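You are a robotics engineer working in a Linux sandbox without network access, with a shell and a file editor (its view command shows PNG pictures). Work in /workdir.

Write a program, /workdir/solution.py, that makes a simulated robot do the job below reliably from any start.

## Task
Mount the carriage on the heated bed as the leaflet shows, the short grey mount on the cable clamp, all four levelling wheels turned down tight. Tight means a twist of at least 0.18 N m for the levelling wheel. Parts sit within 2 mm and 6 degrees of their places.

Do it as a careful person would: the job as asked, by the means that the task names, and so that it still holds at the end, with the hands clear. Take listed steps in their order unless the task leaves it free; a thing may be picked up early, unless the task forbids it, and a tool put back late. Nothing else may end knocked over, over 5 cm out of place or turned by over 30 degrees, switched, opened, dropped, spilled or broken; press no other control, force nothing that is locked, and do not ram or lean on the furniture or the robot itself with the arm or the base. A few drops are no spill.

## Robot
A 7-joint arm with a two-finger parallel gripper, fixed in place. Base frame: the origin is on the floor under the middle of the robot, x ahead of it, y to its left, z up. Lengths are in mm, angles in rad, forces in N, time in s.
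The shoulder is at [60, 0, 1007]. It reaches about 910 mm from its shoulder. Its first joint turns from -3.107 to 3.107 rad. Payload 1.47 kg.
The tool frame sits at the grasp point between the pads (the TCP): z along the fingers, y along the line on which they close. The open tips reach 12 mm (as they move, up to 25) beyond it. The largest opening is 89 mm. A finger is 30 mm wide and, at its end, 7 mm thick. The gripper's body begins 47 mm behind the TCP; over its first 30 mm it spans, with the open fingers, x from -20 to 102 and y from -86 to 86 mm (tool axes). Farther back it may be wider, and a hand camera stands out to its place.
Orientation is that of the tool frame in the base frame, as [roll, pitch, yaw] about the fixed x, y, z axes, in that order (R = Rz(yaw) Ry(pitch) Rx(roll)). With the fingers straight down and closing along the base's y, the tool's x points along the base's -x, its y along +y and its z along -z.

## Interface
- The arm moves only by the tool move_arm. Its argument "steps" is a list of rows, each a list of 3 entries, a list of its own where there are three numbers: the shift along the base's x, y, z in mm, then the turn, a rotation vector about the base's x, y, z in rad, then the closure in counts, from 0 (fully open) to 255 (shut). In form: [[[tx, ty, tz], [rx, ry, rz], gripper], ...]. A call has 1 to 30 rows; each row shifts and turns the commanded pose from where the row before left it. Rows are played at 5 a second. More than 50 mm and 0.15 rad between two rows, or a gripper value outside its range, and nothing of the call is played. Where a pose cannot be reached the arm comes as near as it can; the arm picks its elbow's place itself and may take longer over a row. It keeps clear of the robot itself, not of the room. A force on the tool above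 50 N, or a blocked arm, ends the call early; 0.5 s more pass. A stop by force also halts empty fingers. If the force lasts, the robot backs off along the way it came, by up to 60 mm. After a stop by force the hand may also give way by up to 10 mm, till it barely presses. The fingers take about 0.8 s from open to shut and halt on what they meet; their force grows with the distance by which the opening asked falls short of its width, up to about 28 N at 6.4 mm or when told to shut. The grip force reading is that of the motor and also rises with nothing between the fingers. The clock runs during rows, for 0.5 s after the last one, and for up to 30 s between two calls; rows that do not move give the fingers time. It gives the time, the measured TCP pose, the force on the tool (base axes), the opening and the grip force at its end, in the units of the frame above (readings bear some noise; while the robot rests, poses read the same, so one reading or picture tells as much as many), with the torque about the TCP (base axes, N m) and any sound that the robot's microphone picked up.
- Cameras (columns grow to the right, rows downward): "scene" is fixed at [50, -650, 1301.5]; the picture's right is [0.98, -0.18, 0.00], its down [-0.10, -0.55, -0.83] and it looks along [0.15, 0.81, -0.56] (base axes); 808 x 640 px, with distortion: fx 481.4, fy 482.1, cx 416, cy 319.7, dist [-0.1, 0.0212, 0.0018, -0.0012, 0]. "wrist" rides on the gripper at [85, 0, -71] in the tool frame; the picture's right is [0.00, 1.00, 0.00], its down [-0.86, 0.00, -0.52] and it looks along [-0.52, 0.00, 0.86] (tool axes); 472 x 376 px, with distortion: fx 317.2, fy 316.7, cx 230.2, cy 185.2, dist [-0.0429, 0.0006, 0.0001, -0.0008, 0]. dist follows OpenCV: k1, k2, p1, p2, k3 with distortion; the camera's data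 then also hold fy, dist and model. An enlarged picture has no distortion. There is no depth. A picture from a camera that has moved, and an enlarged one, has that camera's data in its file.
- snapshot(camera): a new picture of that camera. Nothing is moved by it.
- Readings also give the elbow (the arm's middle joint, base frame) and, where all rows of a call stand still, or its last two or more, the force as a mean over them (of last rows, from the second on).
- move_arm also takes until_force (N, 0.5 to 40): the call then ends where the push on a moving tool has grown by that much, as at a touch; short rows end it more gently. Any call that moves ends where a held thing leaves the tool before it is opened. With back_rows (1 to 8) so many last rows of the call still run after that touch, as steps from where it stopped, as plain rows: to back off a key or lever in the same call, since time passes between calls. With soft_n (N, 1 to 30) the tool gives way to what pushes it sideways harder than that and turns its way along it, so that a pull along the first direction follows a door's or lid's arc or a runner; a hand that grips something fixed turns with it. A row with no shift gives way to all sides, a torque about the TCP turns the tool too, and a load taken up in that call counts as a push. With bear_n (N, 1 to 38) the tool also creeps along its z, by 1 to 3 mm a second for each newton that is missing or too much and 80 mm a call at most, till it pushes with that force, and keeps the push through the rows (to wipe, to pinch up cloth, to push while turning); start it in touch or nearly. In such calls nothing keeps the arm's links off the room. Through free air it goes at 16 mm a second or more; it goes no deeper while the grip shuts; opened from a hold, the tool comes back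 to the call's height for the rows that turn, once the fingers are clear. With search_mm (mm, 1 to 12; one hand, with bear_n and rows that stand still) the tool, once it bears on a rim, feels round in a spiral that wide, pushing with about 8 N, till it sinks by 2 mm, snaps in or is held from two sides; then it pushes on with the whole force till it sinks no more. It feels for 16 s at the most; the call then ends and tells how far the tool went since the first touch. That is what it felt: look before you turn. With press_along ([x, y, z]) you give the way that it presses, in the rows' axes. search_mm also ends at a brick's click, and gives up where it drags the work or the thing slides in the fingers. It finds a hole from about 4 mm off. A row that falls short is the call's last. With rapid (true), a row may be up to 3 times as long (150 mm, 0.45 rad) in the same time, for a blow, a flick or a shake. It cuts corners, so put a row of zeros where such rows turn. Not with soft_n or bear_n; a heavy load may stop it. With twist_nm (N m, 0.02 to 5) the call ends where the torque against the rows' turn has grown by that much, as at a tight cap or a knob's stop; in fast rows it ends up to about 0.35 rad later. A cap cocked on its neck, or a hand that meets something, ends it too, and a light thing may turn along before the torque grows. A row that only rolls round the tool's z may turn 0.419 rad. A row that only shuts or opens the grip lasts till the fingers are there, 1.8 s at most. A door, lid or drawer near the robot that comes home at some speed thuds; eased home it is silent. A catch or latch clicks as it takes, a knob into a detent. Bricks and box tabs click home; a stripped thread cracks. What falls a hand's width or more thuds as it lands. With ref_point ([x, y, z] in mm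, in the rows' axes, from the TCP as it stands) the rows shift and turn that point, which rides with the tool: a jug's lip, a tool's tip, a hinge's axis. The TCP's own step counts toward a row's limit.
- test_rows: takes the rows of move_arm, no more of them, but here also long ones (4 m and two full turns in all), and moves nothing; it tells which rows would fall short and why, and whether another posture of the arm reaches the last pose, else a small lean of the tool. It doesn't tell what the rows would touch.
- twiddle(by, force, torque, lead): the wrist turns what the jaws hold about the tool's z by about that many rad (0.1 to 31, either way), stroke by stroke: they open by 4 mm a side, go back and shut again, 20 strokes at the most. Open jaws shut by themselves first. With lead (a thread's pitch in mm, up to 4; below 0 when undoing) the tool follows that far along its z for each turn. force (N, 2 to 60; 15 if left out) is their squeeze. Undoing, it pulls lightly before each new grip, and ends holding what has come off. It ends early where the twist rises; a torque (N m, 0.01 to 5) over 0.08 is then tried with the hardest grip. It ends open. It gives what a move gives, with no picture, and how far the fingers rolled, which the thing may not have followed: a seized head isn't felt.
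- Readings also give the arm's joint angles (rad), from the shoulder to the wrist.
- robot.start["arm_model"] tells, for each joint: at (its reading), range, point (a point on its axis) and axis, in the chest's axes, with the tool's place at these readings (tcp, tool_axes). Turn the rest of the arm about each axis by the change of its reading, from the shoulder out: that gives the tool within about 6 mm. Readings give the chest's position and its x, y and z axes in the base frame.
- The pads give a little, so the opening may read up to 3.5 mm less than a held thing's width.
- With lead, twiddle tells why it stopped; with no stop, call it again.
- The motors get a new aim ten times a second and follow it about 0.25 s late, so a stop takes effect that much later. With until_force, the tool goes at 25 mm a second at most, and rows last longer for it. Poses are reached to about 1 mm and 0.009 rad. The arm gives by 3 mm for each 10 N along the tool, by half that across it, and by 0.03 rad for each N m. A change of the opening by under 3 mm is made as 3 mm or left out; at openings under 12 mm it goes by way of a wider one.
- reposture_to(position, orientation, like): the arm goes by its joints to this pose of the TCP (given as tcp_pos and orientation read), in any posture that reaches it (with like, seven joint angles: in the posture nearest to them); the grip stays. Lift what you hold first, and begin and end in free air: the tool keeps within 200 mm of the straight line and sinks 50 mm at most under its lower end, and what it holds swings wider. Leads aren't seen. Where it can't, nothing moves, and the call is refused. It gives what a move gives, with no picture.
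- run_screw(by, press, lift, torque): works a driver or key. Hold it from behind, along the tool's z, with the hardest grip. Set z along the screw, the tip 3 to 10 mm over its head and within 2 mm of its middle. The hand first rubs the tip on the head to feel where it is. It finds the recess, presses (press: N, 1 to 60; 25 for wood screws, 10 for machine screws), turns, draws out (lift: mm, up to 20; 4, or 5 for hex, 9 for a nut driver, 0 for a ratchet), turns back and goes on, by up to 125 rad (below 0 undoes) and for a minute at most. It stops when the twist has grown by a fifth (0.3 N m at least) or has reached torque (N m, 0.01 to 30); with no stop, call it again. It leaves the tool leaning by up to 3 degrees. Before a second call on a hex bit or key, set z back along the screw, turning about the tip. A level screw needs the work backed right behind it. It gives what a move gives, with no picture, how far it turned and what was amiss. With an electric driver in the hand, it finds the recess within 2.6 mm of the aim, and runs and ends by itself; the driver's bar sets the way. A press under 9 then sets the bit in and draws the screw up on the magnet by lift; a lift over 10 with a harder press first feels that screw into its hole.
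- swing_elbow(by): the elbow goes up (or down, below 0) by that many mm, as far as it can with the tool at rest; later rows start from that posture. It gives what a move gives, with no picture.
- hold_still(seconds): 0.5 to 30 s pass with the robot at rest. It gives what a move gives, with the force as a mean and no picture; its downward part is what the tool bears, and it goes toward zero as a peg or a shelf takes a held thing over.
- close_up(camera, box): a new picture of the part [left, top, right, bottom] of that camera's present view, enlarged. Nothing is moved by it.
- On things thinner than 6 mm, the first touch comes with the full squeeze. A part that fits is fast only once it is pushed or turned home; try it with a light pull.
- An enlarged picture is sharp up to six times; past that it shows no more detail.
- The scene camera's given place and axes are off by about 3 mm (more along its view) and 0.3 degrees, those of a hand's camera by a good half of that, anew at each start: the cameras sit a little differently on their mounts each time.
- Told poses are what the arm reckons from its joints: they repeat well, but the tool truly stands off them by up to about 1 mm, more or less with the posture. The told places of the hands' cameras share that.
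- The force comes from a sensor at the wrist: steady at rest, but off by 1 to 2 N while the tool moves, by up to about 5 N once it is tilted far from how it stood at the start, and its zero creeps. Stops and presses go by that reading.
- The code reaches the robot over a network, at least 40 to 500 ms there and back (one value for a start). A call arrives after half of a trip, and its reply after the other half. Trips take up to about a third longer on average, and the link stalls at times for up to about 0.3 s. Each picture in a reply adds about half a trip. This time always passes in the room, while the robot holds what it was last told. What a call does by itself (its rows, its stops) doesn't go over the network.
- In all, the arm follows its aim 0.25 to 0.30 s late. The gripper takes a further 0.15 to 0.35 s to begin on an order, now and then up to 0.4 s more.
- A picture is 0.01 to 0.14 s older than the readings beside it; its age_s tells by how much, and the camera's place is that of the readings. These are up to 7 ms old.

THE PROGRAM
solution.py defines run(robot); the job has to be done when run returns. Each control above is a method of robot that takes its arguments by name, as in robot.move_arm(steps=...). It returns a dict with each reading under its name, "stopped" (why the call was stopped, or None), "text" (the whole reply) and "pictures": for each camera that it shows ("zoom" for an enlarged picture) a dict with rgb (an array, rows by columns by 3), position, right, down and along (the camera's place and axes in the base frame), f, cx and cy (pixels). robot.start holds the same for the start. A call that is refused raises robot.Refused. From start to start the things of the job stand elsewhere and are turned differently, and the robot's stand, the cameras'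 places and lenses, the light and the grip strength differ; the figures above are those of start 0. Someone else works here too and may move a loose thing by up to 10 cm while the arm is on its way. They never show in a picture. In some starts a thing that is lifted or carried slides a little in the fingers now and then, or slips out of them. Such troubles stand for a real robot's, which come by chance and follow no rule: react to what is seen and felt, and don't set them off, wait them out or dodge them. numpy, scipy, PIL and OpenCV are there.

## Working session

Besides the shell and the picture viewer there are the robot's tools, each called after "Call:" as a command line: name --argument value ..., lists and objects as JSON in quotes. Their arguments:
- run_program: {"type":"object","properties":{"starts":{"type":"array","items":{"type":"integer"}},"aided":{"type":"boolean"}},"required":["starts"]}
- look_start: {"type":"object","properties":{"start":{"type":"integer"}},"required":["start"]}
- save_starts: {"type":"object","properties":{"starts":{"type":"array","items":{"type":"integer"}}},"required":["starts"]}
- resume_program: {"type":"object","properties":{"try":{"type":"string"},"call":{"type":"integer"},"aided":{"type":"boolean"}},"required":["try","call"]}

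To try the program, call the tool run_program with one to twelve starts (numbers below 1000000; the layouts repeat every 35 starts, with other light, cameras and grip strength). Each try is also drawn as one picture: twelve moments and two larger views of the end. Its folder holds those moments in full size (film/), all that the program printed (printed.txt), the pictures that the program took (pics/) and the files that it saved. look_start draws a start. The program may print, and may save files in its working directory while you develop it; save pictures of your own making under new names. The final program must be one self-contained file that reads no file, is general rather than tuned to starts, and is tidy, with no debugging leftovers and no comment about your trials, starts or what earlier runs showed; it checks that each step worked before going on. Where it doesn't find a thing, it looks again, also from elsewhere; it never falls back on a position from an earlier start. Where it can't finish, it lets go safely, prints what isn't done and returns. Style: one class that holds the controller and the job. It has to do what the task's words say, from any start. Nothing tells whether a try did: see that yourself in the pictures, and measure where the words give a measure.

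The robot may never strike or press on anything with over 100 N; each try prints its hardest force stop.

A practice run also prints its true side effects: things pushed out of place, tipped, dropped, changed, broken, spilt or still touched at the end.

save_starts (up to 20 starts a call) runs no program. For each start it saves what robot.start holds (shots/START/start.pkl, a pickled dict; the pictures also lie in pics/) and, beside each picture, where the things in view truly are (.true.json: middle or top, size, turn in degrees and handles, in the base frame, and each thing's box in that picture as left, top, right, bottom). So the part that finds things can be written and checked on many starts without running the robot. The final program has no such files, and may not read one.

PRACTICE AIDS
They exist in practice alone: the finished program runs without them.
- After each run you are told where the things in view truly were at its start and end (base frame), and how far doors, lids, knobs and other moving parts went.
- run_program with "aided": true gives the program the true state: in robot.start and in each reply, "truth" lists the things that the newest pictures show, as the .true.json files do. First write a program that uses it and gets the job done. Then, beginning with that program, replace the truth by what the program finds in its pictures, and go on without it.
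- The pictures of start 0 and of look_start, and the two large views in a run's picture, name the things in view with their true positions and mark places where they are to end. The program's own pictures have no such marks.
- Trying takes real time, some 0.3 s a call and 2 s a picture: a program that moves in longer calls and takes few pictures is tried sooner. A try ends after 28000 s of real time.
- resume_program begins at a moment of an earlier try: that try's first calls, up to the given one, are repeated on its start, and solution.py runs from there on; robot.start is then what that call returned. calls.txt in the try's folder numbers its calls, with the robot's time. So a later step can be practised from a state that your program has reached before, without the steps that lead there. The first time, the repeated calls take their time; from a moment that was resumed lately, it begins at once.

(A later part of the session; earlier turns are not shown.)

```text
   # 493 move_arm ['stopped in row 10: the torque grew by the amount asked; the commanded pose is now the measured one']
 879.9 #509 TIGHT [0.08 0.06 0.08 0.13 0.1  0.4  0.41 0.32 0.2  0.23 0.28 0.33 0.38 0.24 0.12 0.33]
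 882.8 #512 track [-0.32 -0.24 -0.  ] -47.1 0.96
 882.8 #513 height levelling wheel [0.55 0.08 0.95] [-0.   -0.    0.04] 0.83 1.0
The carriage is mounted and all four wheels are tight.

start 41: the program ran to its end; ended at 1095 s after 690 calls; force stops 0; side effects: none; picture: runs/027_start41/film.png
truly, at the start (base frame, mm): cable clamp middle [512.0, 180.0, 746.0], turned -127.0 degrees; short bed mount middle [465.0, 240.0, 747.0], turned 53.0 degrees; tall bed mount middle [173.0, 496.0, 749.0], turned 172.0 degrees; tall bed mount middle [339.0, 260.0, 749.0], turned 43.0 degrees; tall bed mount middle [291.0, 542.0, 749.0], turned 113.0 degrees; bed carriage middle [679.0, 329.0, 751.0], turned -18.0 degrees; levelling wheel middle [484.0, 595.0, 746.0], turned -120.0 degrees; levelling wheel middle [229.0, 400.0, 746.0], turned -39.0 degrees; levelling wheel middle [563.0, 515.0, 746.0], turned 91.0 degrees; levelling wheel middle [402.0, 510.0, 746.0], turned 147.0 degrees; folded teal t-shirt middle [723.0, 12.0, 771.0], turned -44.0 degrees; folded teal t-shirt middle [726.0, 21.0, 750.0], turned -46.0 degrees; heated bed middle [445.0, 375.0, 766.0], turned -45.0 degrees
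truly, at the end (base frame, mm): tall bed mount middle [531.0, 362.0, 763.0], turned 83.0 degrees; bed carriage middle [445.0, 375.0, 783.0], turned -48.0 degrees; levelling wheel middle [360.0, 388.0, 781.0], turned -86.0 degrees; levelling wheel middle [531.0, 362.0, 781.0], turned -80.0 degrees; levelling wheel middle [439.0, 461.0, 781.0], turned 61.0 degrees; levelling wheel middle [452.0, 288.0, 781.0], turned 119.0 degrees; heated bed middle [445.0, 375.0, 766.0], turned -47.0 degrees
0.08 0.19 0.28 0.23 0.19 0.07 0.26 0.29 0.14 0.07 0.28 0.28]
 902.9 #574 track [-0.34 -0.02 -0.  ] -46.95 0.97
 902.9 #575 height levelling wheel [-0.13  0.05  0.68] [0.   0.   0.07] 0.9 1.0
 907.8 #579 measure levelling wheel [229.05 400.46 740.1 ] lean 0.0 q 0.83 flat 0.83 share 1.0 score 0.65
 912.5 #582 again [0.06 0.15 0.12] 0.83 headroom 330.63 lean 0.0 38.0 cost 0.0 room 20.0 20.0
 917.5 #586 gripped 37.5 short -0.06
 917.5 #587 in hand [ 0.05  0.14 27.21] 0.89
   # 588 move_arm ['stopped in row 4: the held thing left the tool; the commanded pose is now the measured one']
Trying again: the levelling wheel slipped out of the fingers
 930.0 #597 measure levelling wheel [260.55 412.97 740.07] lean 0.0 q 0.79 flat 0.79 share 1.0 score 0.63
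 935.2 #600 again [-0.07 -0.09  0.1 ] 0.8 headroom 301.07 lean 0.0 38.0 cost 0.0 room 20.0 20.0
 939.2 #603 gripped 38.1 short 0.3
 939.2 #604 in hand [ 0.16  0.2  27.44] 0.87
 943.4 #606 grasp 38.1 moved 0.11 0.87
 943.4 #607 track [-0.23 -0.45 -0.  ] -47.14 0.99
 943.4 #607 screw [-0.05  0.13 -0.  ] 0.9
 946.1 #609 settled [-0.36 -0.02 11.67]
 947.9 #610 lowered [0.22 0.04 4.87] [0.3, -1.1, 1.2] True
 957.6 #613 thread 2.44 depth 3.53 [2.1, -1.8, 3.3] [0.05, 0.07, 0.05]
 962.9 #616 wheel [0.04 0.09 4.24] 0.0 0.87 [ 0.5   0.6   0.18  1.69 -0.14  0.86 -2.38]
 976.2 #621 wheel [-0.08  0.31  3.63] 0.0 0.85 [ 0.5   0.6   0.18  1.69 -0.14  0.85 -2.38]
 988.9 #627 wheel [ 0.25 -0.14  3.52] 0.0 0.85 [ 0.49  0.61  0.19  1.69 -0.14  0.86 -2.38]
1000.5 #632 wheel [0.04 0.05 2.85] 0.0 0.86 [ 0.51  0.6   0.17  1.69 -0.13  0.86 -2.39]
1011.3 #637 wheel [-0.31 -0.09  2.1 ] 0.0 0.84 [ 0.5   0.61  0.18  1.68 -0.14  0.86 -2.38]
1024.8 #643 wheel [0.16 0.03 1.3 ] 0.0 0.85 [ 0.5   0.61  0.19  1.68 -0.14  0.87 -2.38]
1038.1 #648 wheel [0.14 0.18 0.54] 0.0 0.85 [ 0.49  0.61  0.19  1.69 -0.14  0.85 -2.38]
   # 651 move_arm ['stopped in row 12: the torque grew by the amount asked; the commanded pose is now the measured one']
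1058.2 #663 not yet tight [0.18 0.21 0.13 0.26 0.16 0.24 0.26 0.06 0.27 0.21 0.17 0.09]
1063.7 #666 wheel [ 0.01 -0.37  0.31] 0.0 0.87 [ 0.49  0.61  0.2   1.69 -0.15  0.85 -2.33]
1086.4 #683 TIGHT [0.18 0.21 0.13 0.26 0.16 0.24 0.26 0.06 0.27 0.21 0.17 0.09 0.22 0.04 0.24 0.33 0.2  0.15 0.12 0.05 0.06 0.07 0.1  0.28 0.2  0.14 0.17 0.39]
1089.1 #686 track [-0.03  0.03 -0.  ] -47.15 0.99
1089.1 #687 height levelling wheel [0.11 0.34 0.34] [ 0.   -0.    0.06] 0.9 1.0
The carriage is mounted and all four wheels are tight.

start 42: the program ran to its end; ended at 1102 s after 561 calls; force stops 0; side effects: none; picture: runs/027_start42/film.png
truly, at the start (base frame, mm): cable clamp middle [558.0, 49.0, 746.0], turned -58.0 degrees; short bed mount middle [679.0, 286.0, 747.0], turned 157.0 degrees; tall bed mount middle [200.0, 431.0, 749.0], turned -24.0 degrees; tall bed mount middle [383.0, 404.0, 749.0], turned -102.0 degrees; tall bed mount middle [273.0, 385.0, 749.0], turned -139.0 degrees; bed carriage middle [615.0, 193.0, 751.0], turned 132.0 degrees; levelling wheel middle [254.0, 447.0, 746.0], turned -134.0 degrees; levelling wheel middle [507.0, 102.0, 746.0], turned -62.0 degrees; levelling wheel middle [362.0, 470.0, 746.0], turned 21.0 degrees; levelling wheel middle [593.0, 466.0, 746.0], turned 99.0 degrees; heated bed middle [481.0, 339.0, 766.0], turned -45.0 degrees
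truly, at the end (base frame, mm): cable clamp middle [487.0, 413.0, 760.0], turned -47.0 degrees; tall bed mount middle [567.0, 327.0, 763.0], turned -67.0 degrees; bed carriage middle [481.0, 338.0, 783.0], turned 133.0 degrees; levelling wheel middle [487.0, 253.0, 781.0], turned 153.0 degrees; levelling wheel middle [395.0, 353.0, 781.0], turned 54.0 degrees; levelling wheel middle [567.0, 326.0, 781.0], turned 2.0 degrees; levelling wheel middle [474.0, 426.0, 781.0], turned 5.0 degrees; heated bed middle [481.0, 339.0, 766.0], turned -47.0 degrees
  # 434 move_arm ['stopped in row 9: the torque grew by the amount asked; the commanded pose is now the measured one']
 887.2 #453 not yet tight [ 0.07  0.14  0.1   0.19  0.22  0.21  0.17  0.23  0.22  0.18  0.13  0.15  0.22  0.28  0.2  -0.02  0.22  0.2   0.23]
 893.1 #456 wheel [-0.19  0.15  0.6 ] 0.0 0.86 [ 0.4   0.33  0.13  2.13 -0.07  0.69 -2.4 ]
 911.5 #467 TIGHT [ 0.07  0.14  0.1   0.19  0.22  0.21  0.17  0.23  0.22  0.18  0.13  0.15  0.22  0.28  0.2  -0.02  0.22  0.2   0.23  0.28  0.25  0.1   0.2   0.27  0.13  0.17  0.09  0.34  0.31]
 915.0 #470 track [ 0.28 -0.42  0.  ] -47.09 0.97
 915.0 #471 height levelling wheel [-0.35  0.14  1.16] [0.   0.   0.02] 0.9 1.0
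 921.5 #475 measure levelling wheel [361.57 469.05 739.81] lean 0.0 q 0.79 flat 0.79 share 1.0 score 0.66
 928.1 #478 again [0.02 0.31 0.1 ] 0.82 headroom 189.08 lean 0.0 38.0 cost 0.0 room 20.0 20.0
 935.0 #482 gripped 37.7 short -0.05
 935.0 #483 in hand [-0.41 -0.08 27.05] 0.86
 939.6 #485 grasp 37.7 moved 0.06 0.86
 939.6 #486 track [-0.37  0.09 -0.  ] -47.22 0.98
 939.6 #486 screw [ 0.39 -0.02  0.  ] 0.82
 946.6 #490 settled [-0.21 -0.49 10.96]
 948.8 #491 lowered [0.34 0.13 4.96] [-0.1, 0.2, 1.0] True
 959.5 #494 thread 2.45 depth 3.54 [-0.5, -0.4, 2.5] [0.01, -0.01, 0.01]
 965.2 #497 wheel [0.25 0.14 4.81] 0.01 0.88 [ 0.34  0.64  0.28  1.64 -0.22  0.89 -2.31]
 978.8 #502 wheel [-0.04  0.07  4.16] 0.01 0.86 [ 0.33  0.65  0.3   1.64 -0.23  0.9  -2.31]
 992.3 #507 wheel [-0.13  0.01  3.64] 0.0 0.85 [ 0.32  0.64  0.3   1.64 -0.23  0.89 -2.31]
1004.8 #512 wheel [ 0.09 -0.2   3.09] 0.0 0.84 [ 0.34  0.64  0.29  1.65 -0.22  0.88 -2.31]
1017.6 #517 wheel [-0.06  0.29  2.39] 0.0 0.85 [ 0.32  0.65  0.31  1.64 -0.24  0.89 -2.31]
1030.6 #522 wheel [-0.25 -0.19  1.62] 0.01 0.87 [ 0.32  0.65  0.31  1.64 -0.24  0.9  -2.31]
1043.7 #527 wheel [0.11 0.16 1.02] 0.0 0.84 [ 0.31  0.65  0.32  1.64 -0.24  0.89 -2.31]
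   # 529 move_arm ['stopped in row 12: the torque grew by the amount asked; the commanded pose is now the measured one']
1064.9 #539 not yet tight [0.16 0.2  0.26 0.2  0.21 0.21 0.09 0.28 0.25 0.18]
1070.7 #542 wheel [ 0.26 -0.25  0.71] 0.01 0.86 [ 0.32  0.65  0.3   1.64 -0.23  0.89 -2.33]
1090.6 #554 TIGHT [0.16 0.2  0.26 0.2  0.21 0.21 0.09 0.28 0.25 0.18 0.32 0.22 0.19 0.16 0.33 0.24 0.2  0.15 0.3  0.18 0.21]
1094.1 #557 track [-0.41 -0.35 -0.  ] -47.3 0.97
1094.1 #558 height levelling wheel [-0.2   0.34  1.06] [ 0.   -0.   -0.09] 0.88 1.0
The carriage is mounted and all four wheels are tight.

start 44: the program ran to its end; ended at 1028 s after 584 calls; force stops 0; side effects: none; picture: runs/027_start44/film.png
truly, at the start (base frame, mm): cable clamp middle [325.0, 303.0, 746.0], turned -93.0 degrees; short bed mount middle [678.0, 339.0, 747.0], turned 90.0 degrees; tall bed mount middle [452.0, 552.0, 749.0], turned 110.0 degrees; tall bed mount middle [363.0, 227.0, 749.0], turned -3.0 degrees; tall bed mount middle [493.0, 588.0, 749.0], turned 76.0 degrees; bed carriage middle [611.0, 107.0, 751.0], turned -41.0 degrees; levelling wheel middle [453.0, 174.0, 746.0], turned -44.0 degrees; levelling wheel middle [301.0, 444.0, 746.0], turned 53.0 degrees; levelling wheel middle [229.0, 336.0, 746.0], turned 112.0 degrees; levelling wheel middle [406.0, 496.0, 746.0], turned 19.0 degrees; heated bed middle [516.0, 304.0, 766.0], turned -45.0 degrees; folded teal t-shirt middle [794.0, -59.0, 771.0], turned -44.0 degrees
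truly, at the end (base frame, mm): cable clamp middle [522.0, 377.0, 760.0], turned -48.0 degrees; short bed mount middle [510.0, 391.0, 764.0], turned 89.0 degrees; tall bed mount middle [431.0, 317.0, 763.0], turned 90.0 degrees; tall bed mount middle [603.0, 291.0, 763.0], turned -15.0 degrees; tall bed mount middle [522.0, 217.0, 763.0], turned 7.0 degrees; bed carriage middle [516.0, 303.0, 783.0], turned -47.0 degrees; levelling wheel middle [430.0, 317.0, 781.0], turned 24.0 degrees; levelling wheel middle [523.0, 217.0, 781.0], turned -42.0 degrees; levelling wheel middle [510.0, 391.0, 781.0], turned 117.0 degrees; levelling wheel middle [602.0, 291.0, 781.0], turned -149.0 degrees; heated bed middle [516.0, 304.0, 766.0], turned -47.0 degrees
5   2.06 -0.28  0.74 -2.31]
 813.4 #467 wheel [0.05 0.06 2.11] 0.01 0.87 [-0.04  0.41  0.5   2.06 -0.29  0.74 -2.31]
 824.9 #472 wheel [-0.14  0.01  1.45] 0.0 0.87 [-0.04  0.41  0.5   2.06 -0.29  0.74 -2.29]
 836.6 #477 wheel [0.02 0.45 0.82] 0.0 0.87 [-0.04  0.41  0.5   2.06 -0.29  0.73 -2.29]
   # 479 move_arm ['stopped in row 8: the torque grew by the amount asked; the commanded pose is now the measured one']
 867.7 #499 TIGHT [0.08 0.09 0.1  0.14 0.13 0.18 0.11 0.13 0.27 0.16 0.26 0.22 0.42 0.24 0.28 0.28 0.15 0.3  0.3  0.28]
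 870.7 #502 track [0.15 0.08 0.  ] -47.12 0.94
 870.7 #503 height levelling wheel [ 0.43 -0.85  1.74] [ 0.   -0.    0.09] 0.83 1.0
 876.5 #507 measure levelling wheel [405.62 495.97 740.43] lean 0.0 q 0.85 flat 0.85 share 1.0 score 0.66
 882.1 #510 again [ 0.44 -0.55  0.09] 0.76 headroom 151.12 lean 0.0 38.0 cost 0.0 room 20.0 20.0
 887.7 #514 gripped 37.2 short -0.26
 887.7 #515 in hand [-0.2  -0.05 27.07] 0.86
 896.8 #518 grasp 37.2 moved 3.3 0.7
 896.8 #518 SLID [ 0.79 -0.09  2.61] [ 0.    0.01 -0.02] 0.88
 896.8 #519 track [-0.54 -0.62 -0.  ] -47.11 0.97
 896.8 #519 screw [ 0.43 -0.04  0.  ] 0.83
 901.2 #521 settled [ 0.32 -0.15 10.7 ]
 903.2 #522 lowered [-0.2   0.04  5.2 ] [0.3, -1.8, 1.0] True
 913.2 #525 thread 2.48 depth 3.2 [-1.0, 0.7, 2.4] [0.32, 0.14, 0.04]
 918.8 #528 wheel [0.06 0.5  4.71] 0.0 0.85 [ 0.03  0.76  0.6   1.56 -0.49  0.97 -2.14]
 930.6 #533 wheel [ 0.07 -0.21  4.14] 0.0 0.86 [ 0.03  0.76  0.6   1.55 -0.49  0.98 -2.14]
 943.6 #539 wheel [-0.29 -0.01  3.28] 0.0 0.85 [ 0.03  0.76  0.6   1.55 -0.49  0.98 -2.14]
 955.1 #544 wheel [ 0.37 -0.12  2.85] 0.0 0.85 [ 0.03  0.76  0.6   1.55 -0.49  0.98 -2.14]
 966.5 #549 wheel [-0.07  0.05  2.2 ] 0.0 0.86 [ 0.04  0.76  0.59  1.55 -0.49  0.98 -2.13]
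 978.5 #554 wheel [0.01 0.03 1.53] 0.0 0.85 [ 0.03  0.76  0.6   1.57 -0.49  0.96 -2.14]
 990.3 #559 wheel [-0.13  0.11  0.81] 0.0 0.86 [ 0.03  0.77  0.6   1.55 -0.49  0.97 -2.14]
   # 561 move_arm ['stopped in row 12: the torque grew by the amount asked; the commanded pose is now the measured one']
1007.1 #570 not yet tight [0.11 0.23 0.28 0.34 0.35 0.32 0.23 0.19 0.26]
1012.5 #573 wheel [ 0.14 -0.01  0.5 ] 0.0 0.86 [ 0.03  0.77  0.61  1.55 -0.5   0.98 -2.17]
1018.7 #577 TIGHT [0.11 0.23 0.28 0.34 0.35 0.32 0.23 0.19 0.26 0.25 0.3  0.34]
1021.6 #580 track [ 0.01 -0.15  0.  ] -47.1 0.97
1021.6 #581 height levelling wheel [-1.07 -0.29  2.11] [ 0.   -0.    0.11] 0.82 1.0
The carriage is mounted and all four wheels are tight.

start 45: the program ran to its end; ended at 973 s after 585 calls; force stops 0; side effects: none; picture: runs/027_start45/film.png
truly, at the start (base frame, mm): cable clamp middle [475.0, 108.0, 746.0], turned -87.0 degrees; short bed mount middle [646.0, 388.0, 747.0], turned 102.0 degrees; tall bed mount middle [710.0, 339.0, 749.0], turned 17.0 degrees; tall bed mount middle [375.0, 266.0, 749.0], turned -84.0 degrees; tall bed mount middle [454.0, 460.0, 749.0], turned 62.0 degrees; bed carriage middle [630.0, 42.0, 751.0], turned 38.0 degrees; levelling wheel middle [310.0, 340.0, 746.0], turned 127.0 degrees; levelling wheel middle [250.0, 386.0, 746.0], turned 16.0 degrees; levelling wheel middle [549.0, 460.0, 746.0], turned -71.0 degrees; levelling wheel middle [356.0, 206.0, 746.0], turned -13.0 degrees; heated bed middle [552.0, 269.0, 766.0], turned -45.0 degrees
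truly, at the end (base frame, mm): cable clamp middle [558.0, 342.0, 760.0], turned -47.0 degrees; short bed mount middle [545.0, 355.0, 764.0], turned 148.0 degrees; tall bed mount middle [465.0, 282.0, 763.0], turned -88.0 degrees; tall bed mount middle [637.0, 256.0, 763.0], turned 38.0 degrees; bed carriage middle [551.0, 268.0, 783.0], turned 132.0 degrees; levelling wheel middle [637.0, 256.0, 781.0], turned 101.0 degrees; levelling wheel middle [558.0, 182.0, 781.0], turned -24.0 degrees; levelling wheel middle [545.0, 355.0, 781.0], turned -83.0 degrees; levelling wheel middle [466.0, 282.0, 781.0], turned 7.0 degrees; heated bed middle [552.0, 269.0, 766.0], turned -47.0 degrees
  0.   0.65] 0.0 0.86 [-0.01  0.44  0.38  1.99 -0.23  0.74 -2.33]
   # 450 move_arm ['stopped in row 9: the torque grew by the amount asked; the commanded pose is now the measured one']
 777.2 #470 not yet tight [0.06 0.07 0.09 0.1  0.1  0.12 0.2  0.2  0.18 0.15 0.17 0.26 0.26 0.2  0.03 0.23 0.35 0.18 0.16 0.18]
 782.6 #473 wheel [-0.22 -0.    0.39] 0.0 0.87 [-0.02  0.45  0.4   1.98 -0.25  0.75 -2.26]
 798.3 #485 TIGHT [0.06 0.07 0.09 0.1  0.1  0.12 0.2  0.2  0.18 0.15 0.17 0.26 0.26 0.2  0.03 0.23 0.35 0.18 0.16 0.18 0.07 0.17 0.28 0.27 0.21 0.2  0.25 0.24 0.21 0.14 0.3 ]
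 801.3 #488 track [ 0.45  0.34 -0.  ] -47.35 0.98
 801.3 #489 height levelling wheel [-0.07 -0.02  0.78] [0.   0.   0.09] 0.91 1.0
 806.6 #493 measure levelling wheel [310.43 340.05 740.44] lean 0.0 q 0.92 flat 0.92 share 1.0 score 0.64
 812.0 #496 again [0.09 0.15 0.11] 0.89 headroom 301.38 lean 0.0 38.0 cost 0.0 room 20.0 20.0
 816.3 #499 gripped 38.0 short 0.11
 816.3 #500 in hand [ 0.89  0.07 27.42] 0.9
 820.9 #502 grasp 38.0 moved 0.02 0.89
 820.9 #503 track [-0.98 -0.39 -0.  ] -47.39 0.99
 820.9 #503 screw [0.39 0.1  0.  ] 0.85
 829.0 #510 settled [ 0.49 -0.06 10.47]
 830.8 #511 lowered [0.08 0.29 5.47] [-0.1, -0.7, 1.3] True
 840.7 #514 thread 2.48 depth 3.53 [-0.5, -0.5, 3.2] [0.09, -0.02, -0.02]
 846.3 #517 wheel [0.47 0.31 4.76] 0.0 0.83 [ 0.13  0.76  0.39  1.46 -0.33  0.99 -2.23]
 860.6 #524 wheel [0.02 0.39 3.87] 0.0 0.87 [ 0.11  0.76  0.41  1.47 -0.34  0.98 -2.23]
 872.0 #529 wheel [-0.04  0.35  3.33] 0.0 0.85 [ 0.12  0.76  0.4   1.47 -0.33  0.98 -2.23]
 887.7 #535 wheel [0.16 0.   2.77] 0.0 0.85 [ 0.11  0.76  0.41  1.48 -0.33  0.97 -2.23]
 898.9 #540 wheel [-0.25 -0.16  2.14] 0.0 0.85 [ 0.13  0.76  0.39  1.47 -0.33  0.97 -2.23]
 912.1 #545 wheel [-0.02  0.34  1.56] 0.0 0.84 [ 0.11  0.76  0.41  1.47 -0.34  0.97 -2.23]
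 926.4 #551 wheel [0.25 0.45 0.86] 0.0 0.87 [ 0.12  0.76  0.4   1.47 -0.33  0.97 -2.23]
   # 554 move_arm ['stopped in row 12: the torque grew by the amount asked; the commanded pose is now the measured one']
 945.0 #564 not yet tight [0.12 0.2  0.16 0.26 0.22 0.28 0.19 0.06 0.29 0.33]
 950.4 #567 wheel [-0.29 -1.58  0.61] 0.0 0.87 [ 0.1   0.77  0.42  1.47 -0.35  0.97 -2.26]
 964.2 #578 TIGHT [0.12 0.2  0.16 0.26 0.22 0.28 0.19 0.06 0.29 0.33 0.26 0.28 0.19 0.15 0.21 0.4  0.25]
 967.3 #581 track [-0.09  0.23 -0.  ] -47.46 0.96
 967.3 #582 height levelling wheel [-0.09  0.35  0.92] [0.   0.   0.07] 0.87 1.0
The carriage is mounted and all four wheels are tight.

start 46: the program ran to its end; ended at 981 s after 580 calls; force stops 0; side effects: none; picture: runs/027_start46/film.png
truly, at the start (base frame, mm): cable clamp middle [713.0, 83.0, 746.0], turned -26.0 degrees; short bed mount middle [554.0, 515.0, 747.0], turned 1.0 degrees; tall bed mount middle [359.0, 345.0, 749.0], turned -67.0 degrees; tall bed mount middle [474.0, 296.0, 749.0], turned 4.0 degrees; tall bed mount middle [745.0, 360.0, 749.0], turned -5.0 degrees; bed carriage middle [839.0, 197.0, 751.0], turned 73.0 degrees; levelling wheel middle [543.0, 98.0, 746.0], turned -18.0 degrees; levelling wheel middle [488.0, 149.0, 746.0], turned -3.0 degrees; levelling wheel middle [429.0, 338.0, 746.0], turned 41.0 degrees; levelling wheel middle [516.0, 425.0, 746.0], turned -87.0 degrees; heated bed middle [622.0, 269.0, 766.0], turned -45.0 degrees
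truly, at the end (base frame, mm): short bed mount middle [615.0, 355.0, 764.0], turned -12.0 degrees; tall bed mount middle [708.0, 255.0, 763.0], turned -96.0 degrees; tall bed mount middle [629.0, 182.0, 763.0], turned -12.0 degrees; tall bed mount middle [536.0, 281.0, 763.0], turned -1.0 degrees; bed carriage middle [622.0, 269.0, 783.0], turned 132.0 degrees; levelling wheel middle [616.0, 355.0, 781.0], turned 27.0 degrees; levelling wheel middle [536.0, 282.0, 781.0], turned -12.0 degrees; levelling wheel middle [708.0, 256.0, 781.0], turned 52.0 degrees; levelling wheel middle [629.0, 182.0, 781.0], turned -140.0 degrees; heated bed middle [622.0, 269.0, 766.0], turned -47.0 degrees
.92 -2.15]
 762.0 #448 wheel [ 0.42 -0.38  0.91] 0.0 0.85 [-0.14  0.69  0.56  1.66 -0.43  0.92 -2.16]
   # 451 move_arm ['stopped in row 11: the torque grew by the amount asked; the commanded pose is now the measured one']
 783.0 #463 not yet tight [0.08 0.1  0.1  0.12 0.12 0.14 0.21 0.24 0.28 0.14 0.07 0.24]
 788.7 #466 wheel [-0.19  0.28  0.55] 0.0 0.83 [-0.15  0.7   0.57  1.65 -0.44  0.93 -2.21]
 810.5 #483 TIGHT [0.08 0.1  0.1  0.12 0.12 0.14 0.21 0.24 0.28 0.14 0.07 0.24 0.1  0.28 0.27 0.22 0.15 0.15 0.22 0.27 0.21 0.06 0.2  0.34 0.22 0.15 0.19 0.25]
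 813.3 #486 track [ 0.69  0.01 -0.  ] -47.38 0.99
 813.3 #487 height levelling wheel [0.01 0.28 0.89] [ 0.   -0.   -0.06] 0.9 1.0
 818.2 #491 measure levelling wheel [429.46 337.42 740.42] lean 0.0 q 0.93 flat 0.93 share 1.0 score 0.63
 823.7 #494 again [-0.53  0.65  0.1 ] 0.89 headroom 268.6 lean 0.0 38.0 cost 0.0 room 20.0 20.0
 828.0 #497 gripped 37.6 short 0.04
 828.0 #498 in hand [-0.41  0.   27.36] 0.9
 832.4 #500 grasp 37.6 moved 0.04 0.86
 832.4 #501 track [-0.26 -0.24 -0.  ] -47.4 0.99
 832.4 #501 screw [-0.05  0.11 -0.  ] 0.85
 836.6 #504 settled [-0.46 -0.13 10.75]
 838.3 #505 lowered [-0.19 -0.01  4.85] [0.0, 0.2, 0.7] True
 848.1 #508 thread 2.44 depth 3.95 [-0.6, -0.4, 3.0] [-0.01, -0.02, -0.02]
 853.6 #511 wheel [-0.33  0.26  4.56] 0.0 0.85 [ 0.14  1.06  0.48  0.96 -0.45  1.21 -2.28]
 865.5 #517 wheel [0.07 0.1  4.03] 0.0 0.84 [ 0.14  1.05  0.48  0.97 -0.45  1.21 -2.28]
 879.1 #523 wheel [-0.11  0.53  3.26] 0.0 0.85 [ 0.14  1.05  0.48  0.97 -0.44  1.21 -2.28]
 895.1 #530 wheel [-0.02 -0.05  2.8 ] 0.0 0.84 [ 0.14  1.06  0.47  0.96 -0.44  1.21 -2.28]
 907.6 #535 wheel [-0.    0.21  2.06] 0.0 0.83 [ 0.14  1.05  0.47  0.98 -0.44  1.2  -2.28]
 919.0 #540 wheel [-0.14  0.06  1.4 ] 0.0 0.85 [ 0.14  1.05  0.47  0.98 -0.44  1.19 -2.28]
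 933.8 #547 wheel [ 0.02 -0.2   0.78] 0.0 0.84 [ 0.14  1.06  0.47  0.97 -0.44  1.2  -2.28]
   # 549 move_arm ['stopped in row 13: the torque grew by the amount asked; the commanded pose is now the measured one']
 951.3 #558 not yet tight [0.19 0.21 0.27 0.28 0.23 0.15 0.1  0.32 0.26]
 956.8 #561 wheel [ 0.07 -0.74  0.26] 0.0 0.85 [ 0.14  1.06  0.47  0.97 -0.44  1.19 -2.29]
 972.0 #573 TIGHT [0.19 0.21 0.27 0.28 0.23 0.15 0.1  0.32 0.26 0.19 0.23 0.26 0.18 0.05 0.29 0.22 0.16 0.05 0.31]
 974.9 #576 track [ 0.07  0.12 -0.  ] -47.37 0.98
 974.9 #577 height levelling wheel [0.06 0.42 0.43] [-0.    0.    0.16] 0.9 1.0
The carriage is mounted and all four wheels are tight.

start 47: the program ran to its end; ended at 1037 s after 592 calls; force stops 0; side effects: none; picture: runs/027_start47/film.png
truly, at the start (base frame, mm): cable clamp middle [369.0, 219.0, 746.0], turned 21.0 degrees; short bed mount middle [458.0, 366.0, 747.0], turned 50.0 degrees; tall bed mount middle [671.0, 374.0, 749.0], turned -20.0 degrees; tall bed mount middle [453.0, 446.0, 749.0], turned 9.0 degrees; tall bed mount middle [602.0, 535.0, 749.0], turned -129.0 degrees; bed carriage middle [622.0, 28.0, 751.0], turned 60.0 degrees; levelling wheel middle [272.0, 359.0, 746.0], turned -76.0 degrees; levelling wheel middle [485.0, 97.0, 746.0], turned -2.0 degrees; levelling wheel middle [397.0, 434.0, 746.0], turned -36.0 degrees; levelling wheel middle [493.0, 529.0, 746.0], turned -48.0 degrees; heated bed middle [552.0, 269.0, 766.0], turned -45.0 degrees; stepper driver middle [146.0, 623.0, 757.0], turned -45.0 degrees; memory stick middle [185.0, 658.0, 763.0], turned -45.0 degrees
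truly, at the end (base frame, mm): cable clamp middle [558.0, 342.0, 760.0], turned -47.0 degrees; tall bed mount middle [466.0, 281.0, 763.0], turned 22.0 degrees; tall bed mount middle [637.0, 256.0, 763.0], turned -18.0 degrees; tall bed mount middle [558.0, 182.0, 763.0], turned -24.0 degrees; bed carriage middle [552.0, 269.0, 783.0], turned 132.0 degrees; levelling wheel middle [637.0, 256.0, 781.0], turned -97.0 degrees; levelling wheel middle [558.0, 182.0, 781.0], turned -9.0 degrees; levelling wheel middle [466.0, 282.0, 781.0], turned -45.0 degrees; levelling wheel middle [545.0, 355.0, 781.0], turned -38.0 degrees; heated bed middle [552.0, 269.0, 766.0], turned -47.0 degrees
8.4 #463 wheel [ 0.2  -0.08  0.69] 0.0 0.87 [-0.03  0.45  0.4   1.98 -0.24  0.75 -2.32]
   # 465 move_arm ['stopped in row 11: the torque grew by the amount asked; the commanded pose is now the measured one']
 831.2 #478 not yet tight [0.07 0.1  0.1  0.12 0.2  0.22 0.19 0.3  0.21 0.24 0.23 0.07 0.19]
 836.8 #481 wheel [-0.11  0.16  0.11] 0.0 0.86 [-0.04  0.46  0.42  1.97 -0.27  0.77 -2.28]
 858.8 #495 TIGHT [0.07 0.1  0.1  0.12 0.2  0.22 0.19 0.3  0.21 0.24 0.23 0.07 0.19 0.11 0.26 0.25 0.25 0.21 0.02 0.26 0.24 0.16 0.03 0.07 0.16 0.34]
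 861.8 #498 track [ 0.29 -0.18  0.  ] -47.14 0.97
 861.8 #499 height levelling wheel [0.14 0.01 0.63] [-0.    0.    0.03] 0.92 1.0
 868.0 #503 measure levelling wheel [271.45 358.78 740.63] lean 0.0 q 0.92 flat 0.92 share 1.0 score 0.66
 874.1 #506 again [ 0.2  -0.05  0.09] 0.9 headroom 283.32 lean 0.0 38.0 cost 0.0 room 20.0 20.0
 878.9 #509 gripped 38.0 short -0.66
 878.9 #510 in hand [ 0.61  0.04 26.77] 0.91
 884.2 #512 grasp 38.0 moved 0.04 0.86
 884.2 #513 track [-0.24 -0.14 -0.  ] -47.13 0.99
 884.2 #513 screw [0.25 0.02 0.  ] 0.93
 886.9 #514 settled [ 0.03  0.25 11.73]
 888.9 #515 lowered [-0.03  0.34  5.32] [0.0, -0.5, 0.2] True
 899.1 #518 thread 2.48 depth 3.48 [1.0, -1.5, 2.8] [0.11, 0.03, 0.03]
 904.8 #521 wheel [-0.05  0.21  4.72] 0.0 0.87 [ 0.1   0.76  0.42  1.48 -0.35  0.98 -2.23]
 919.5 #528 wheel [0.29 0.36 3.92] 0.0 0.88 [ 0.1   0.77  0.43  1.47 -0.35  0.98 -2.23]
 931.1 #533 wheel [ 0.14 -0.24  3.71] 0.0 0.86 [ 0.1   0.77  0.43  1.47 -0.36  0.98 -2.23]
 942.8 #538 wheel [-0.19  0.9   2.77] 0.0 0.87 [ 0.09  0.77  0.43  1.47 -0.36  0.98 -2.23]
 956.7 #545 wheel [-0.3   0.32  2.04] 0.0 0.86 [ 0.1   0.77  0.43  1.47 -0.36  0.98 -2.23]
 969.7 #551 wheel [ 0.3  -0.29  1.34] 0.0 0.87 [ 0.1   0.77  0.43  1.47 -0.36  0.98 -2.23]
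 982.6 #556 wheel [-0.08  0.56  0.52] 0.0 0.87 [ 0.1   0.77  0.42  1.47 -0.35  0.97 -2.23]
   # 558 move_arm ['stopped in row 12: the torque grew by the amount asked; the commanded pose is now the measured one']
1002.6 #569 not yet tight [0.07 0.11 0.25 0.18 0.21 0.27 0.18 0.06 0.3  0.28 0.22]
1008.3 #572 wheel [-0.15 -1.82  0.18] 0.0 0.86 [ 0.08  0.79  0.46  1.46 -0.38  0.98 -2.26]
1027.3 #585 TIGHT [0.07 0.11 0.25 0.18 0.21 0.27 0.18 0.06 0.3  0.28 0.22 0.41 0.23 0.15 0.17 0.32 0.23 0.15 0.14 0.23 0.28]
1030.4 #588 track [ 0.04  0.38 -0.  ] -47.22 0.97
1030.4 #589 height levelling wheel [0.11 0.46 0.77] [ 0.   -0.    0.07] 0.91 1.0
The carriage is mounted and all four wheels are tight.

start 49: the program ran to its end; ended at 1239 s after 622 calls; force stops 0; side effects: none; picture: runs/027_start49/film.png
truly, at the start (base frame, mm): cable clamp middle [522.0, 116.0, 746.0], turned 163.0 degrees; short bed mount middle [348.0, 340.0, 747.0], turned -61.0 degrees; tall bed mount middle [409.0, 541.0, 749.0], turned -165.0 degrees; tall bed mount middle [272.0, 328.0, 749.0], turned -133.0 degrees; tall bed mount middle [489.0, 577.0, 749.0], turned -50.0 degrees; bed carriage middle [695.0, 193.0, 751.0], turned 40.0 degrees; levelling wheel middle [382.0, 203.0, 746.0], turned -125.0 degrees; levelling wheel middle [328.0, 463.0, 746.0], turned 66.0 degrees; levelling wheel middle [476.0, 491.0, 746.0], turned 138.0 degrees; levelling wheel middle [384.0, 401.0, 746.0], turned -111.0 degrees; stepper driver middle [111.0, 658.0, 757.0], turned -45.0 degrees; stepper driver middle [87.0, 682.0, 757.0], turned -45.0 degrees; memory stick middle [149.0, 694.0, 763.0], turned -45.0 degrees; stepper driver middle [63.0, 706.0, 757.0], turned -45.0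 degrees; relay middle [123.0, 720.0, 760.0], turned -45.0 degrees; stepper driver middle [39.0, 730.0, 757.0], turned -45.0 degrees
truly, at the end (base frame, mm): cable clamp middle [522.0, 377.0, 760.0], turned -47.0 degrees; short bed mount middle [509.0, 391.0, 764.0], turned -70.0 degrees; tall bed mount middle [430.0, 317.0, 763.0], turned 174.0 degrees; tall bed mount middle [602.0, 291.0, 763.0], turned -165.0 degrees; tall bed mount middle [523.0, 217.0, 763.0], turned -142.0 degrees; bed carriage middle [516.0, 304.0, 783.0], turned -47.0 degrees; levelling wheel middle [523.0, 217.0, 781.0], turned -28.0 degrees; levelling wheel middle [430.0, 317.0, 781.0], turned 150.0 degrees; levelling wheel middle [602.0, 291.0, 781.0], turned 158.0 degrees; levelling wheel middle [510.0, 391.0, 781.0], turned -89.0 degrees; heated bed middle [516.0, 304.0, 766.0], turned -47.0 degrees
asked; the commanded pose is now the measured one']
 982.7 #491 not yet tight [0.09 0.02 0.13 0.17 0.12 0.17 0.23 0.22 0.15 0.17 0.12 0.26 0.25 0.12 0.1  0.28 0.27 0.19]
 988.8 #494 wheel [ 0.08 -0.1   0.53] 0.0 0.89 [ 0.34  0.37  0.1   2.06 -0.05  0.72 -2.44]
1018.7 #512 TIGHT [0.09 0.02 0.13 0.17 0.12 0.17 0.23 0.22 0.15 0.17 0.12 0.26 0.25 0.12 0.1  0.28 0.27 0.19 0.17 0.16 0.04 0.25 0.21 0.15 0.13 0.23 0.23 0.19 0.17 0.06 0.24 0.24 0.19 0.07 0.29]
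1022.4 #515 track [-0.3  -0.11 -0.  ] -47.33 0.99
1022.4 #516 height levelling wheel [0.   0.37 1.32] [ 0.   -0.    0.01] 0.91 1.0
1029.3 #520 measure levelling wheel [476.15 491.32 740.72] lean 0.0 q 0.88 flat 0.88 share 1.0 score 0.64
1036.4 #523 again [-0.02 -0.22  0.12] 0.89 headroom 80.39 lean 0.0 38.0 cost 0.0 room 20.0 20.0
1042.6 #526 gripped 37.9 short 0.53
1042.6 #527 in hand [-0.43 -0.18 27.51] 0.89
1047.2 #529 grasp 37.9 moved 0.03 0.86
1047.2 #530 track [0.25 0.02 0.  ] -47.22 0.99
1047.2 #530 screw [ 0.31 -0.03  0.  ] 0.84
1050.7 #531 settled [ 0.08  0.09 10.61]
1052.7 #532 lowered [ 0.38 -0.01  4.81] [-0.1, 0.1, 0.2] True
1063.5 #535 thread 2.46 depth 3.69 [-0.8, 0.0, 2.4] [0.02, -0.01, 0.02]
1069.7 #538 wheel [-0.08  0.47  4.92] 0.0 0.85 [ 0.29  0.68  0.25  1.56 -0.2   0.93 -2.33]
1083.2 #543 wheel [0.02 0.08 4.26] 0.0 0.85 [ 0.3   0.68  0.25  1.56 -0.2   0.93 -2.33]
1096.4 #548 wheel [ 0.12 -0.02  3.83] 0.0 0.86 [ 0.3   0.68  0.24  1.57 -0.19  0.92 -2.34]
1109.3 #553 wheel [-0.28 -0.25  2.52] 0.0 0.86 [ 0.28  0.69  0.27  1.56 -0.21  0.93 -2.33]
1122.7 #558 wheel [ 0.28 -0.21  2.14] 0.0 0.86 [ 0.28  0.68  0.26  1.57 -0.2   0.92 -2.33]
1135.5 #563 wheel [-0.12  0.07  1.7 ] 0.0 0.86 [ 0.3   0.68  0.24  1.58 -0.19  0.91 -2.33]
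1149.2 #568 wheel [0.04 0.16 1.11] 0.0 0.87 [ 0.29  0.68  0.25  1.57 -0.19  0.91 -2.34]
   # 570 move_arm ['stopped in row 13: the torque grew by the amount asked; the commanded pose is now the measured one']
1169.2 #579 not yet tight [0.21 0.21 0.13 0.08 0.21 0.24 0.17 0.14 0.19]
1175.3 #582 wheel [-0.38 -0.07  0.36] 0.01 0.89 [ 0.29  0.69  0.26  1.56 -0.2   0.92 -2.3 ]
1227.7 #615 TIGHT [0.21 0.21 0.13 0.08 0.21 0.24 0.17 0.14 0.19 0.14 0.19 0.23 0.17 0.11 0.12 0.13 0.2  0.16 0.02 0.24 0.21 0.07 0.04 0.18 0.23 0.11 0.03 0.26 0.27 0.14 0.08 0.26 0.23 0.24 0.12 0.16 0.23 0.15 0.1  0.2  0.23]
1231.2 #618 track [-0.27  0.24  0.  ] -47.09 1.0
1231.2 #619 height levelling wheel [0.7  0.39 1.35] [-0.   -0.    0.13] 0.91 1.0
The carriage is mounted and all four wheels are tight.

start 50: the program ran to its end; ended at 958 s after 574 calls; force stops 0; side effects: none; picture: runs/027_start50/film.png
truly, at the start (base frame, mm): cable clamp middle [327.0, 371.0, 746.0], turned 72.0 degrees; short bed mount middle [620.0, 341.0, 747.0], turned -76.0 degrees; tall bed mount middle [369.0, 553.0, 749.0], turned -50.0 degrees; tall bed mount middle [312.0, 204.0, 749.0], turned 90.0 degrees; tall bed mount middle [190.0, 420.0, 749.0], turned 97.0 degrees; bed carriage middle [525.0, 84.0, 751.0], turned 61.0 degrees; levelling wheel middle [218.0, 333.0, 746.0], turned 138.0 degrees; levelling wheel middle [294.0, 520.0, 746.0], turned 72.0 degrees; levelling wheel middle [368.0, 146.0, 746.0], turned -27.0 degrees; levelling wheel middle [244.0, 250.0, 746.0], turned 135.0 degrees; heated bed middle [445.0, 304.0, 766.0], turned -45.0 degrees; leaflet middle [693.0, 506.0, 873.0], turned -45.0 degrees
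truly, at the end (base frame, mm): cable clamp middle [452.0, 377.0, 760.0], turned -47.0 degrees; short bed mount middle [439.0, 390.0, 764.0], turned -40.0 degrees; tall bed mount middle [532.0, 291.0, 763.0], turned 53.0 degrees; bed carriage middle [445.0, 304.0, 783.0], turned 133.0 degrees; levelling wheel middle [452.0, 217.0, 781.0], turned 81.0 degrees; levelling wheel middle [439.0, 391.0, 781.0], turned 88.0 degrees; levelling wheel middle [360.0, 317.0, 781.0], turned 10.0 degrees; levelling wheel middle [531.0, 291.0, 781.0], turned 170.0 degrees; heated bed middle [445.0, 304.0, 766.0], turned -47.0 degrees; leaflet middle [693.0, 506.0, 873.0], turned -45.0 degrees
el [-0.17  0.08  0.83] 0.0 0.87 [ 0.1   0.21  0.4   2.33 -0.14  0.62 -2.33]
   # 446 move_arm ['stopped in row 11: the torque grew by the amount asked; the commanded pose is now the measured one']
 761.8 #458 not yet tight [0.11 0.07 0.1  0.12 0.12 0.21 0.2  0.26 0.23 0.29 0.19 0.05]
 767.3 #461 wheel [-0.12 -0.16  0.34] 0.0 0.89 [ 0.05  0.22  0.45  2.32 -0.16  0.63 -2.3 ]
 795.0 #481 TIGHT [0.11 0.07 0.1  0.12 0.12 0.21 0.2  0.26 0.23 0.29 0.19 0.05 0.24 0.08 0.24 0.22 0.12 0.14 0.01 0.29 0.28 0.1  0.07 0.14 0.18 0.35 0.23 0.16 0.18 0.32]
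 797.9 #484 track [ 0.68  0.71 -0.  ] -47.27 0.98
 797.9 #485 height levelling wheel [0.03 0.15 0.72] [ 0.   -0.    0.35] 0.9 1.0
 803.2 #489 measure levelling wheel [244.32 250.13 740.21] lean 0.0 q 0.93 flat 0.93 share 1.0 score 0.67
 808.1 #492 again [ 0.15 -0.15  0.12] 0.89 headroom 340.92 lean 0.0 38.0 cost 0.0 room 20.0 20.0
 812.2 #495 gripped 38.0 short -0.17
 812.2 #496 in hand [-0.46 -0.21 27.19] 0.89
 816.5 #498 grasp 38.0 moved 0.05 0.87
 816.5 #499 track [-0.8  -0.55 -0.  ] -47.22 1.0
 816.5 #499 screw [ 0.09 -0.01  0.  ] 0.9
 818.5 #500 settled [-0.19 -0.14 11.32]
 820.4 #501 lowered [ 0.06 -0.16  4.92] [1.2, 0.8, 0.9] True
 830.4 #504 thread 2.43 depth 3.88 [3.7, 0.3, 3.3] [-0.08, 0.19, 0.0]
 836.7 #507 wheel [-0.12  0.01  4.48] 0.0 0.87 [ 0.24  0.5   0.35  1.88 -0.23  0.8  -2.32]
 849.9 #514 wheel [ 0.24 -0.02  4.  ] 0.0 0.86 [ 0.24  0.5   0.35  1.89 -0.23  0.79 -2.33]
 862.4 #520 wheel [-0.17  0.09  3.29] 0.0 0.85 [ 0.25  0.5   0.34  1.88 -0.23  0.8  -2.32]
 875.2 #525 wheel [ 0.   -0.15  2.78] 0.0 0.87 [ 0.23  0.51  0.36  1.88 -0.24  0.8  -2.32]
 887.0 #530 wheel [-0.01  0.39  1.88] 0.0 0.83 [ 0.21  0.51  0.38  1.88 -0.26  0.8  -2.31]
 902.0 #537 wheel [-0.01 -0.22  1.53] 0.0 0.87 [ 0.22  0.51  0.37  1.88 -0.25  0.79 -2.31]
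 912.9 #542 wheel [0.09 0.07 0.61] 0.0 0.87 [ 0.2   0.52  0.39  1.88 -0.26  0.79 -2.3 ]
   # 544 move_arm ['stopped in row 12: the torque grew by the amount asked; the commanded pose is now the measured one']
 933.7 #556 not yet tight [0.16 0.24 0.31 0.21 0.26 0.16 0.13 0.37 0.19 0.17 0.07 0.3 ]
 939.0 #559 wheel [ 0.02 -0.16  0.18] 0.0 0.86 [ 0.2   0.52  0.39  1.87 -0.26  0.8  -2.33]
 949.7 #567 TIGHT [0.16 0.24 0.31 0.21 0.26 0.16 0.13 0.37 0.19 0.17 0.07 0.3  0.23 0.06 0.3  0.23 0.23 0.08 0.31]
 952.5 #570 track [-0.12  0.45 -0.  ] -47.26 0.97
 952.5 #571 height levelling wheel [-0.6   0.03  1.42] [ 0.   -0.    0.01] 0.84 1.0
The carriage is mounted and all four wheels are tight.

start 51: the program ran to its end; ended at 1017 s after 542 calls; force stops 0; side effects: none; picture: runs/027_start51/film.png
truly, at the start (base frame, mm): cable clamp middle [494.0, 82.0, 746.0], turned 96.0 degrees; short bed mount middle [171.0, 378.0, 747.0], turned -176.0 degrees; tall bed mount middle [286.0, 507.0, 749.0], turned 85.0 degrees; tall bed mount middle [375.0, 465.0, 749.0], turned 129.0 degrees; tall bed mount middle [237.0, 332.0, 749.0], turned -65.0 degrees; bed carriage middle [610.0, 161.0, 751.0], turned 37.0 degrees; levelling wheel middle [294.0, 248.0, 746.0], turned -53.0 degrees; levelling wheel middle [452.0, 552.0, 746.0], turned -37.0 degrees; levelling wheel middle [353.0, 169.0, 746.0], turned 91.0 degrees; levelling wheel middle [474.0, 469.0, 746.0], turned -58.0 degrees; heated bed middle [445.0, 304.0, 766.0], turned -45.0 degrees; folded teal t-shirt middle [723.0, -59.0, 771.0], turned -44.0 degrees; folded teal t-shirt middle [726.0, -50.0, 750.0], turned -46.0 degrees
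truly, at the end (base frame, mm): cable clamp middle [452.0, 377.0, 760.0], turned -47.0 degrees; tall bed mount middle [531.0, 291.0, 763.0], turned 51.0 degrees; tall bed mount middle [452.0, 218.0, 763.0], turned 100.0 degrees; bed carriage middle [445.0, 304.0, 783.0], turned 133.0 degrees; levelling wheel middle [531.0, 291.0, 781.0], turned -125.0 degrees; levelling wheel middle [452.0, 217.0, 781.0], turned -135.0 degrees; levelling wheel middle [439.0, 391.0, 781.0], turned 150.0 degrees; levelling wheel middle [360.0, 317.0, 781.0], turned -26.0 degrees; heated bed middle [445.0, 304.0, 766.0], turned -47.0 degrees; leaflet middle [730.0, 492.0, 873.0], turned -43.0 degrees
0 0.87 [ 0.01  0.22  0.49  2.32 -0.18  0.63 -2.29]
 792.2 #422 wheel [-0.24  0.02  0.84] 0.0 0.86 [-0.01  0.22  0.51  2.32 -0.18  0.63 -2.29]
   # 424 move_arm ['stopped in row 11: the torque grew by the amount asked; the commanded pose is now the measured one']
 816.1 #437 not yet tight [0.07 0.05 0.1  0.08 0.1  0.09 0.1  0.11 0.28 0.16 0.31 0.34 0.27]
 821.8 #440 wheel [ 0.03 -0.22  0.56] 0.0 0.88 [-0.02  0.23  0.52  2.32 -0.18  0.63 -2.29]
 831.4 #446 TIGHT [0.07 0.05 0.1  0.08 0.1  0.09 0.1  0.11 0.28 0.16 0.31 0.34 0.27 0.24 0.34 0.26 0.33 0.33]
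 834.6 #449 track [0.09 0.03 0.  ] -47.0 0.95
 834.6 #450 height levelling wheel [-0.29  0.07  1.05] [-0.    0.    0.03] 0.86 1.0
 840.1 #454 measure levelling wheel [292.9  247.01 739.61] lean 0.0 q 0.82 flat 0.82 share 1.0 score 0.66
 846.6 #457 again [0.16 0.65 0.12] 0.79 headroom 345.58 lean 0.0 38.0 cost 0.0 room 8.29 11.05
 851.5 #460 gripped 37.6 short 0.84
 851.5 #461 in hand [-0.71  0.11 28.03] 0.89
 855.7 #463 grasp 37.6 moved 0.06 0.88
 855.7 #464 track [-0.21 -0.38 -0.  ] -47.03 1.0
 855.7 #464 screw [0.09 0.14 0.  ] 0.85
 859.5 #466 settled [-0.24  0.37 11.59]
 861.6 #467 lowered [0.32 0.18 4.69] [0.3, -0.8, -0.4] True
 872.0 #470 thread 2.44 depth 4.31 [0.8, -1.9, 3.6] [0.15, -0.02, 0.01]
 878.0 #473 wheel [0.44 0.19 4.39] 0.0 0.85 [ 0.15  0.52  0.44  1.89 -0.29  0.79 -2.27]
 896.3 #481 wheel [-0.29  0.19  4.01] 0.0 0.84 [ 0.17  0.52  0.43  1.88 -0.29  0.8  -2.27]
 910.3 #486 wheel [0.19 0.02 3.47] 0.0 0.85 [ 0.15  0.52  0.45  1.88 -0.3   0.81 -2.26]
 922.5 #491 wheel [-0.33 -0.04  2.55] 0.0 0.86 [ 0.16  0.52  0.44  1.88 -0.3   0.81 -2.26]
 935.9 #497 wheel [0.05 0.29 2.05] 0.0 0.85 [ 0.15  0.52  0.44  1.88 -0.31  0.8  -2.25]
 950.1 #503 wheel [0.18 0.22 1.33] 0.0 0.86 [ 0.16  0.52  0.43  1.89 -0.29  0.79 -2.27]
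 964.1 #509 wheel [-0.28 -0.1   0.75] 0.0 0.85 [ 0.15  0.53  0.45  1.88 -0.3   0.81 -2.26]
   # 511 move_arm ['stopped in row 11: the torque grew by the amount asked; the commanded pose is now the measured one']
 987.3 #523 not yet tight [0.08 0.13 0.21 0.18 0.14 0.35 0.24 0.3  0.23 0.18 0.16 0.28]
 993.0 #526 wheel [ 0.06 -0.45  0.38] 0.0 0.87 [ 0.14  0.53  0.46  1.88 -0.31  0.8  -2.23]
1007.0 #535 TIGHT [0.08 0.13 0.21 0.18 0.14 0.35 0.24 0.3  0.23 0.18 0.16 0.28 0.22 0.22 0.22 0.29 0.2  0.1  0.27 0.31]
1010.2 #538 track [ 0.23 -0.11  0.  ] -47.01 0.97
1010.2 #539 height levelling wheel [-0.16  0.37  0.82] [0.   0.   0.21] 0.88 1.0
The carriage is mounted and all four wheels are tight.
```

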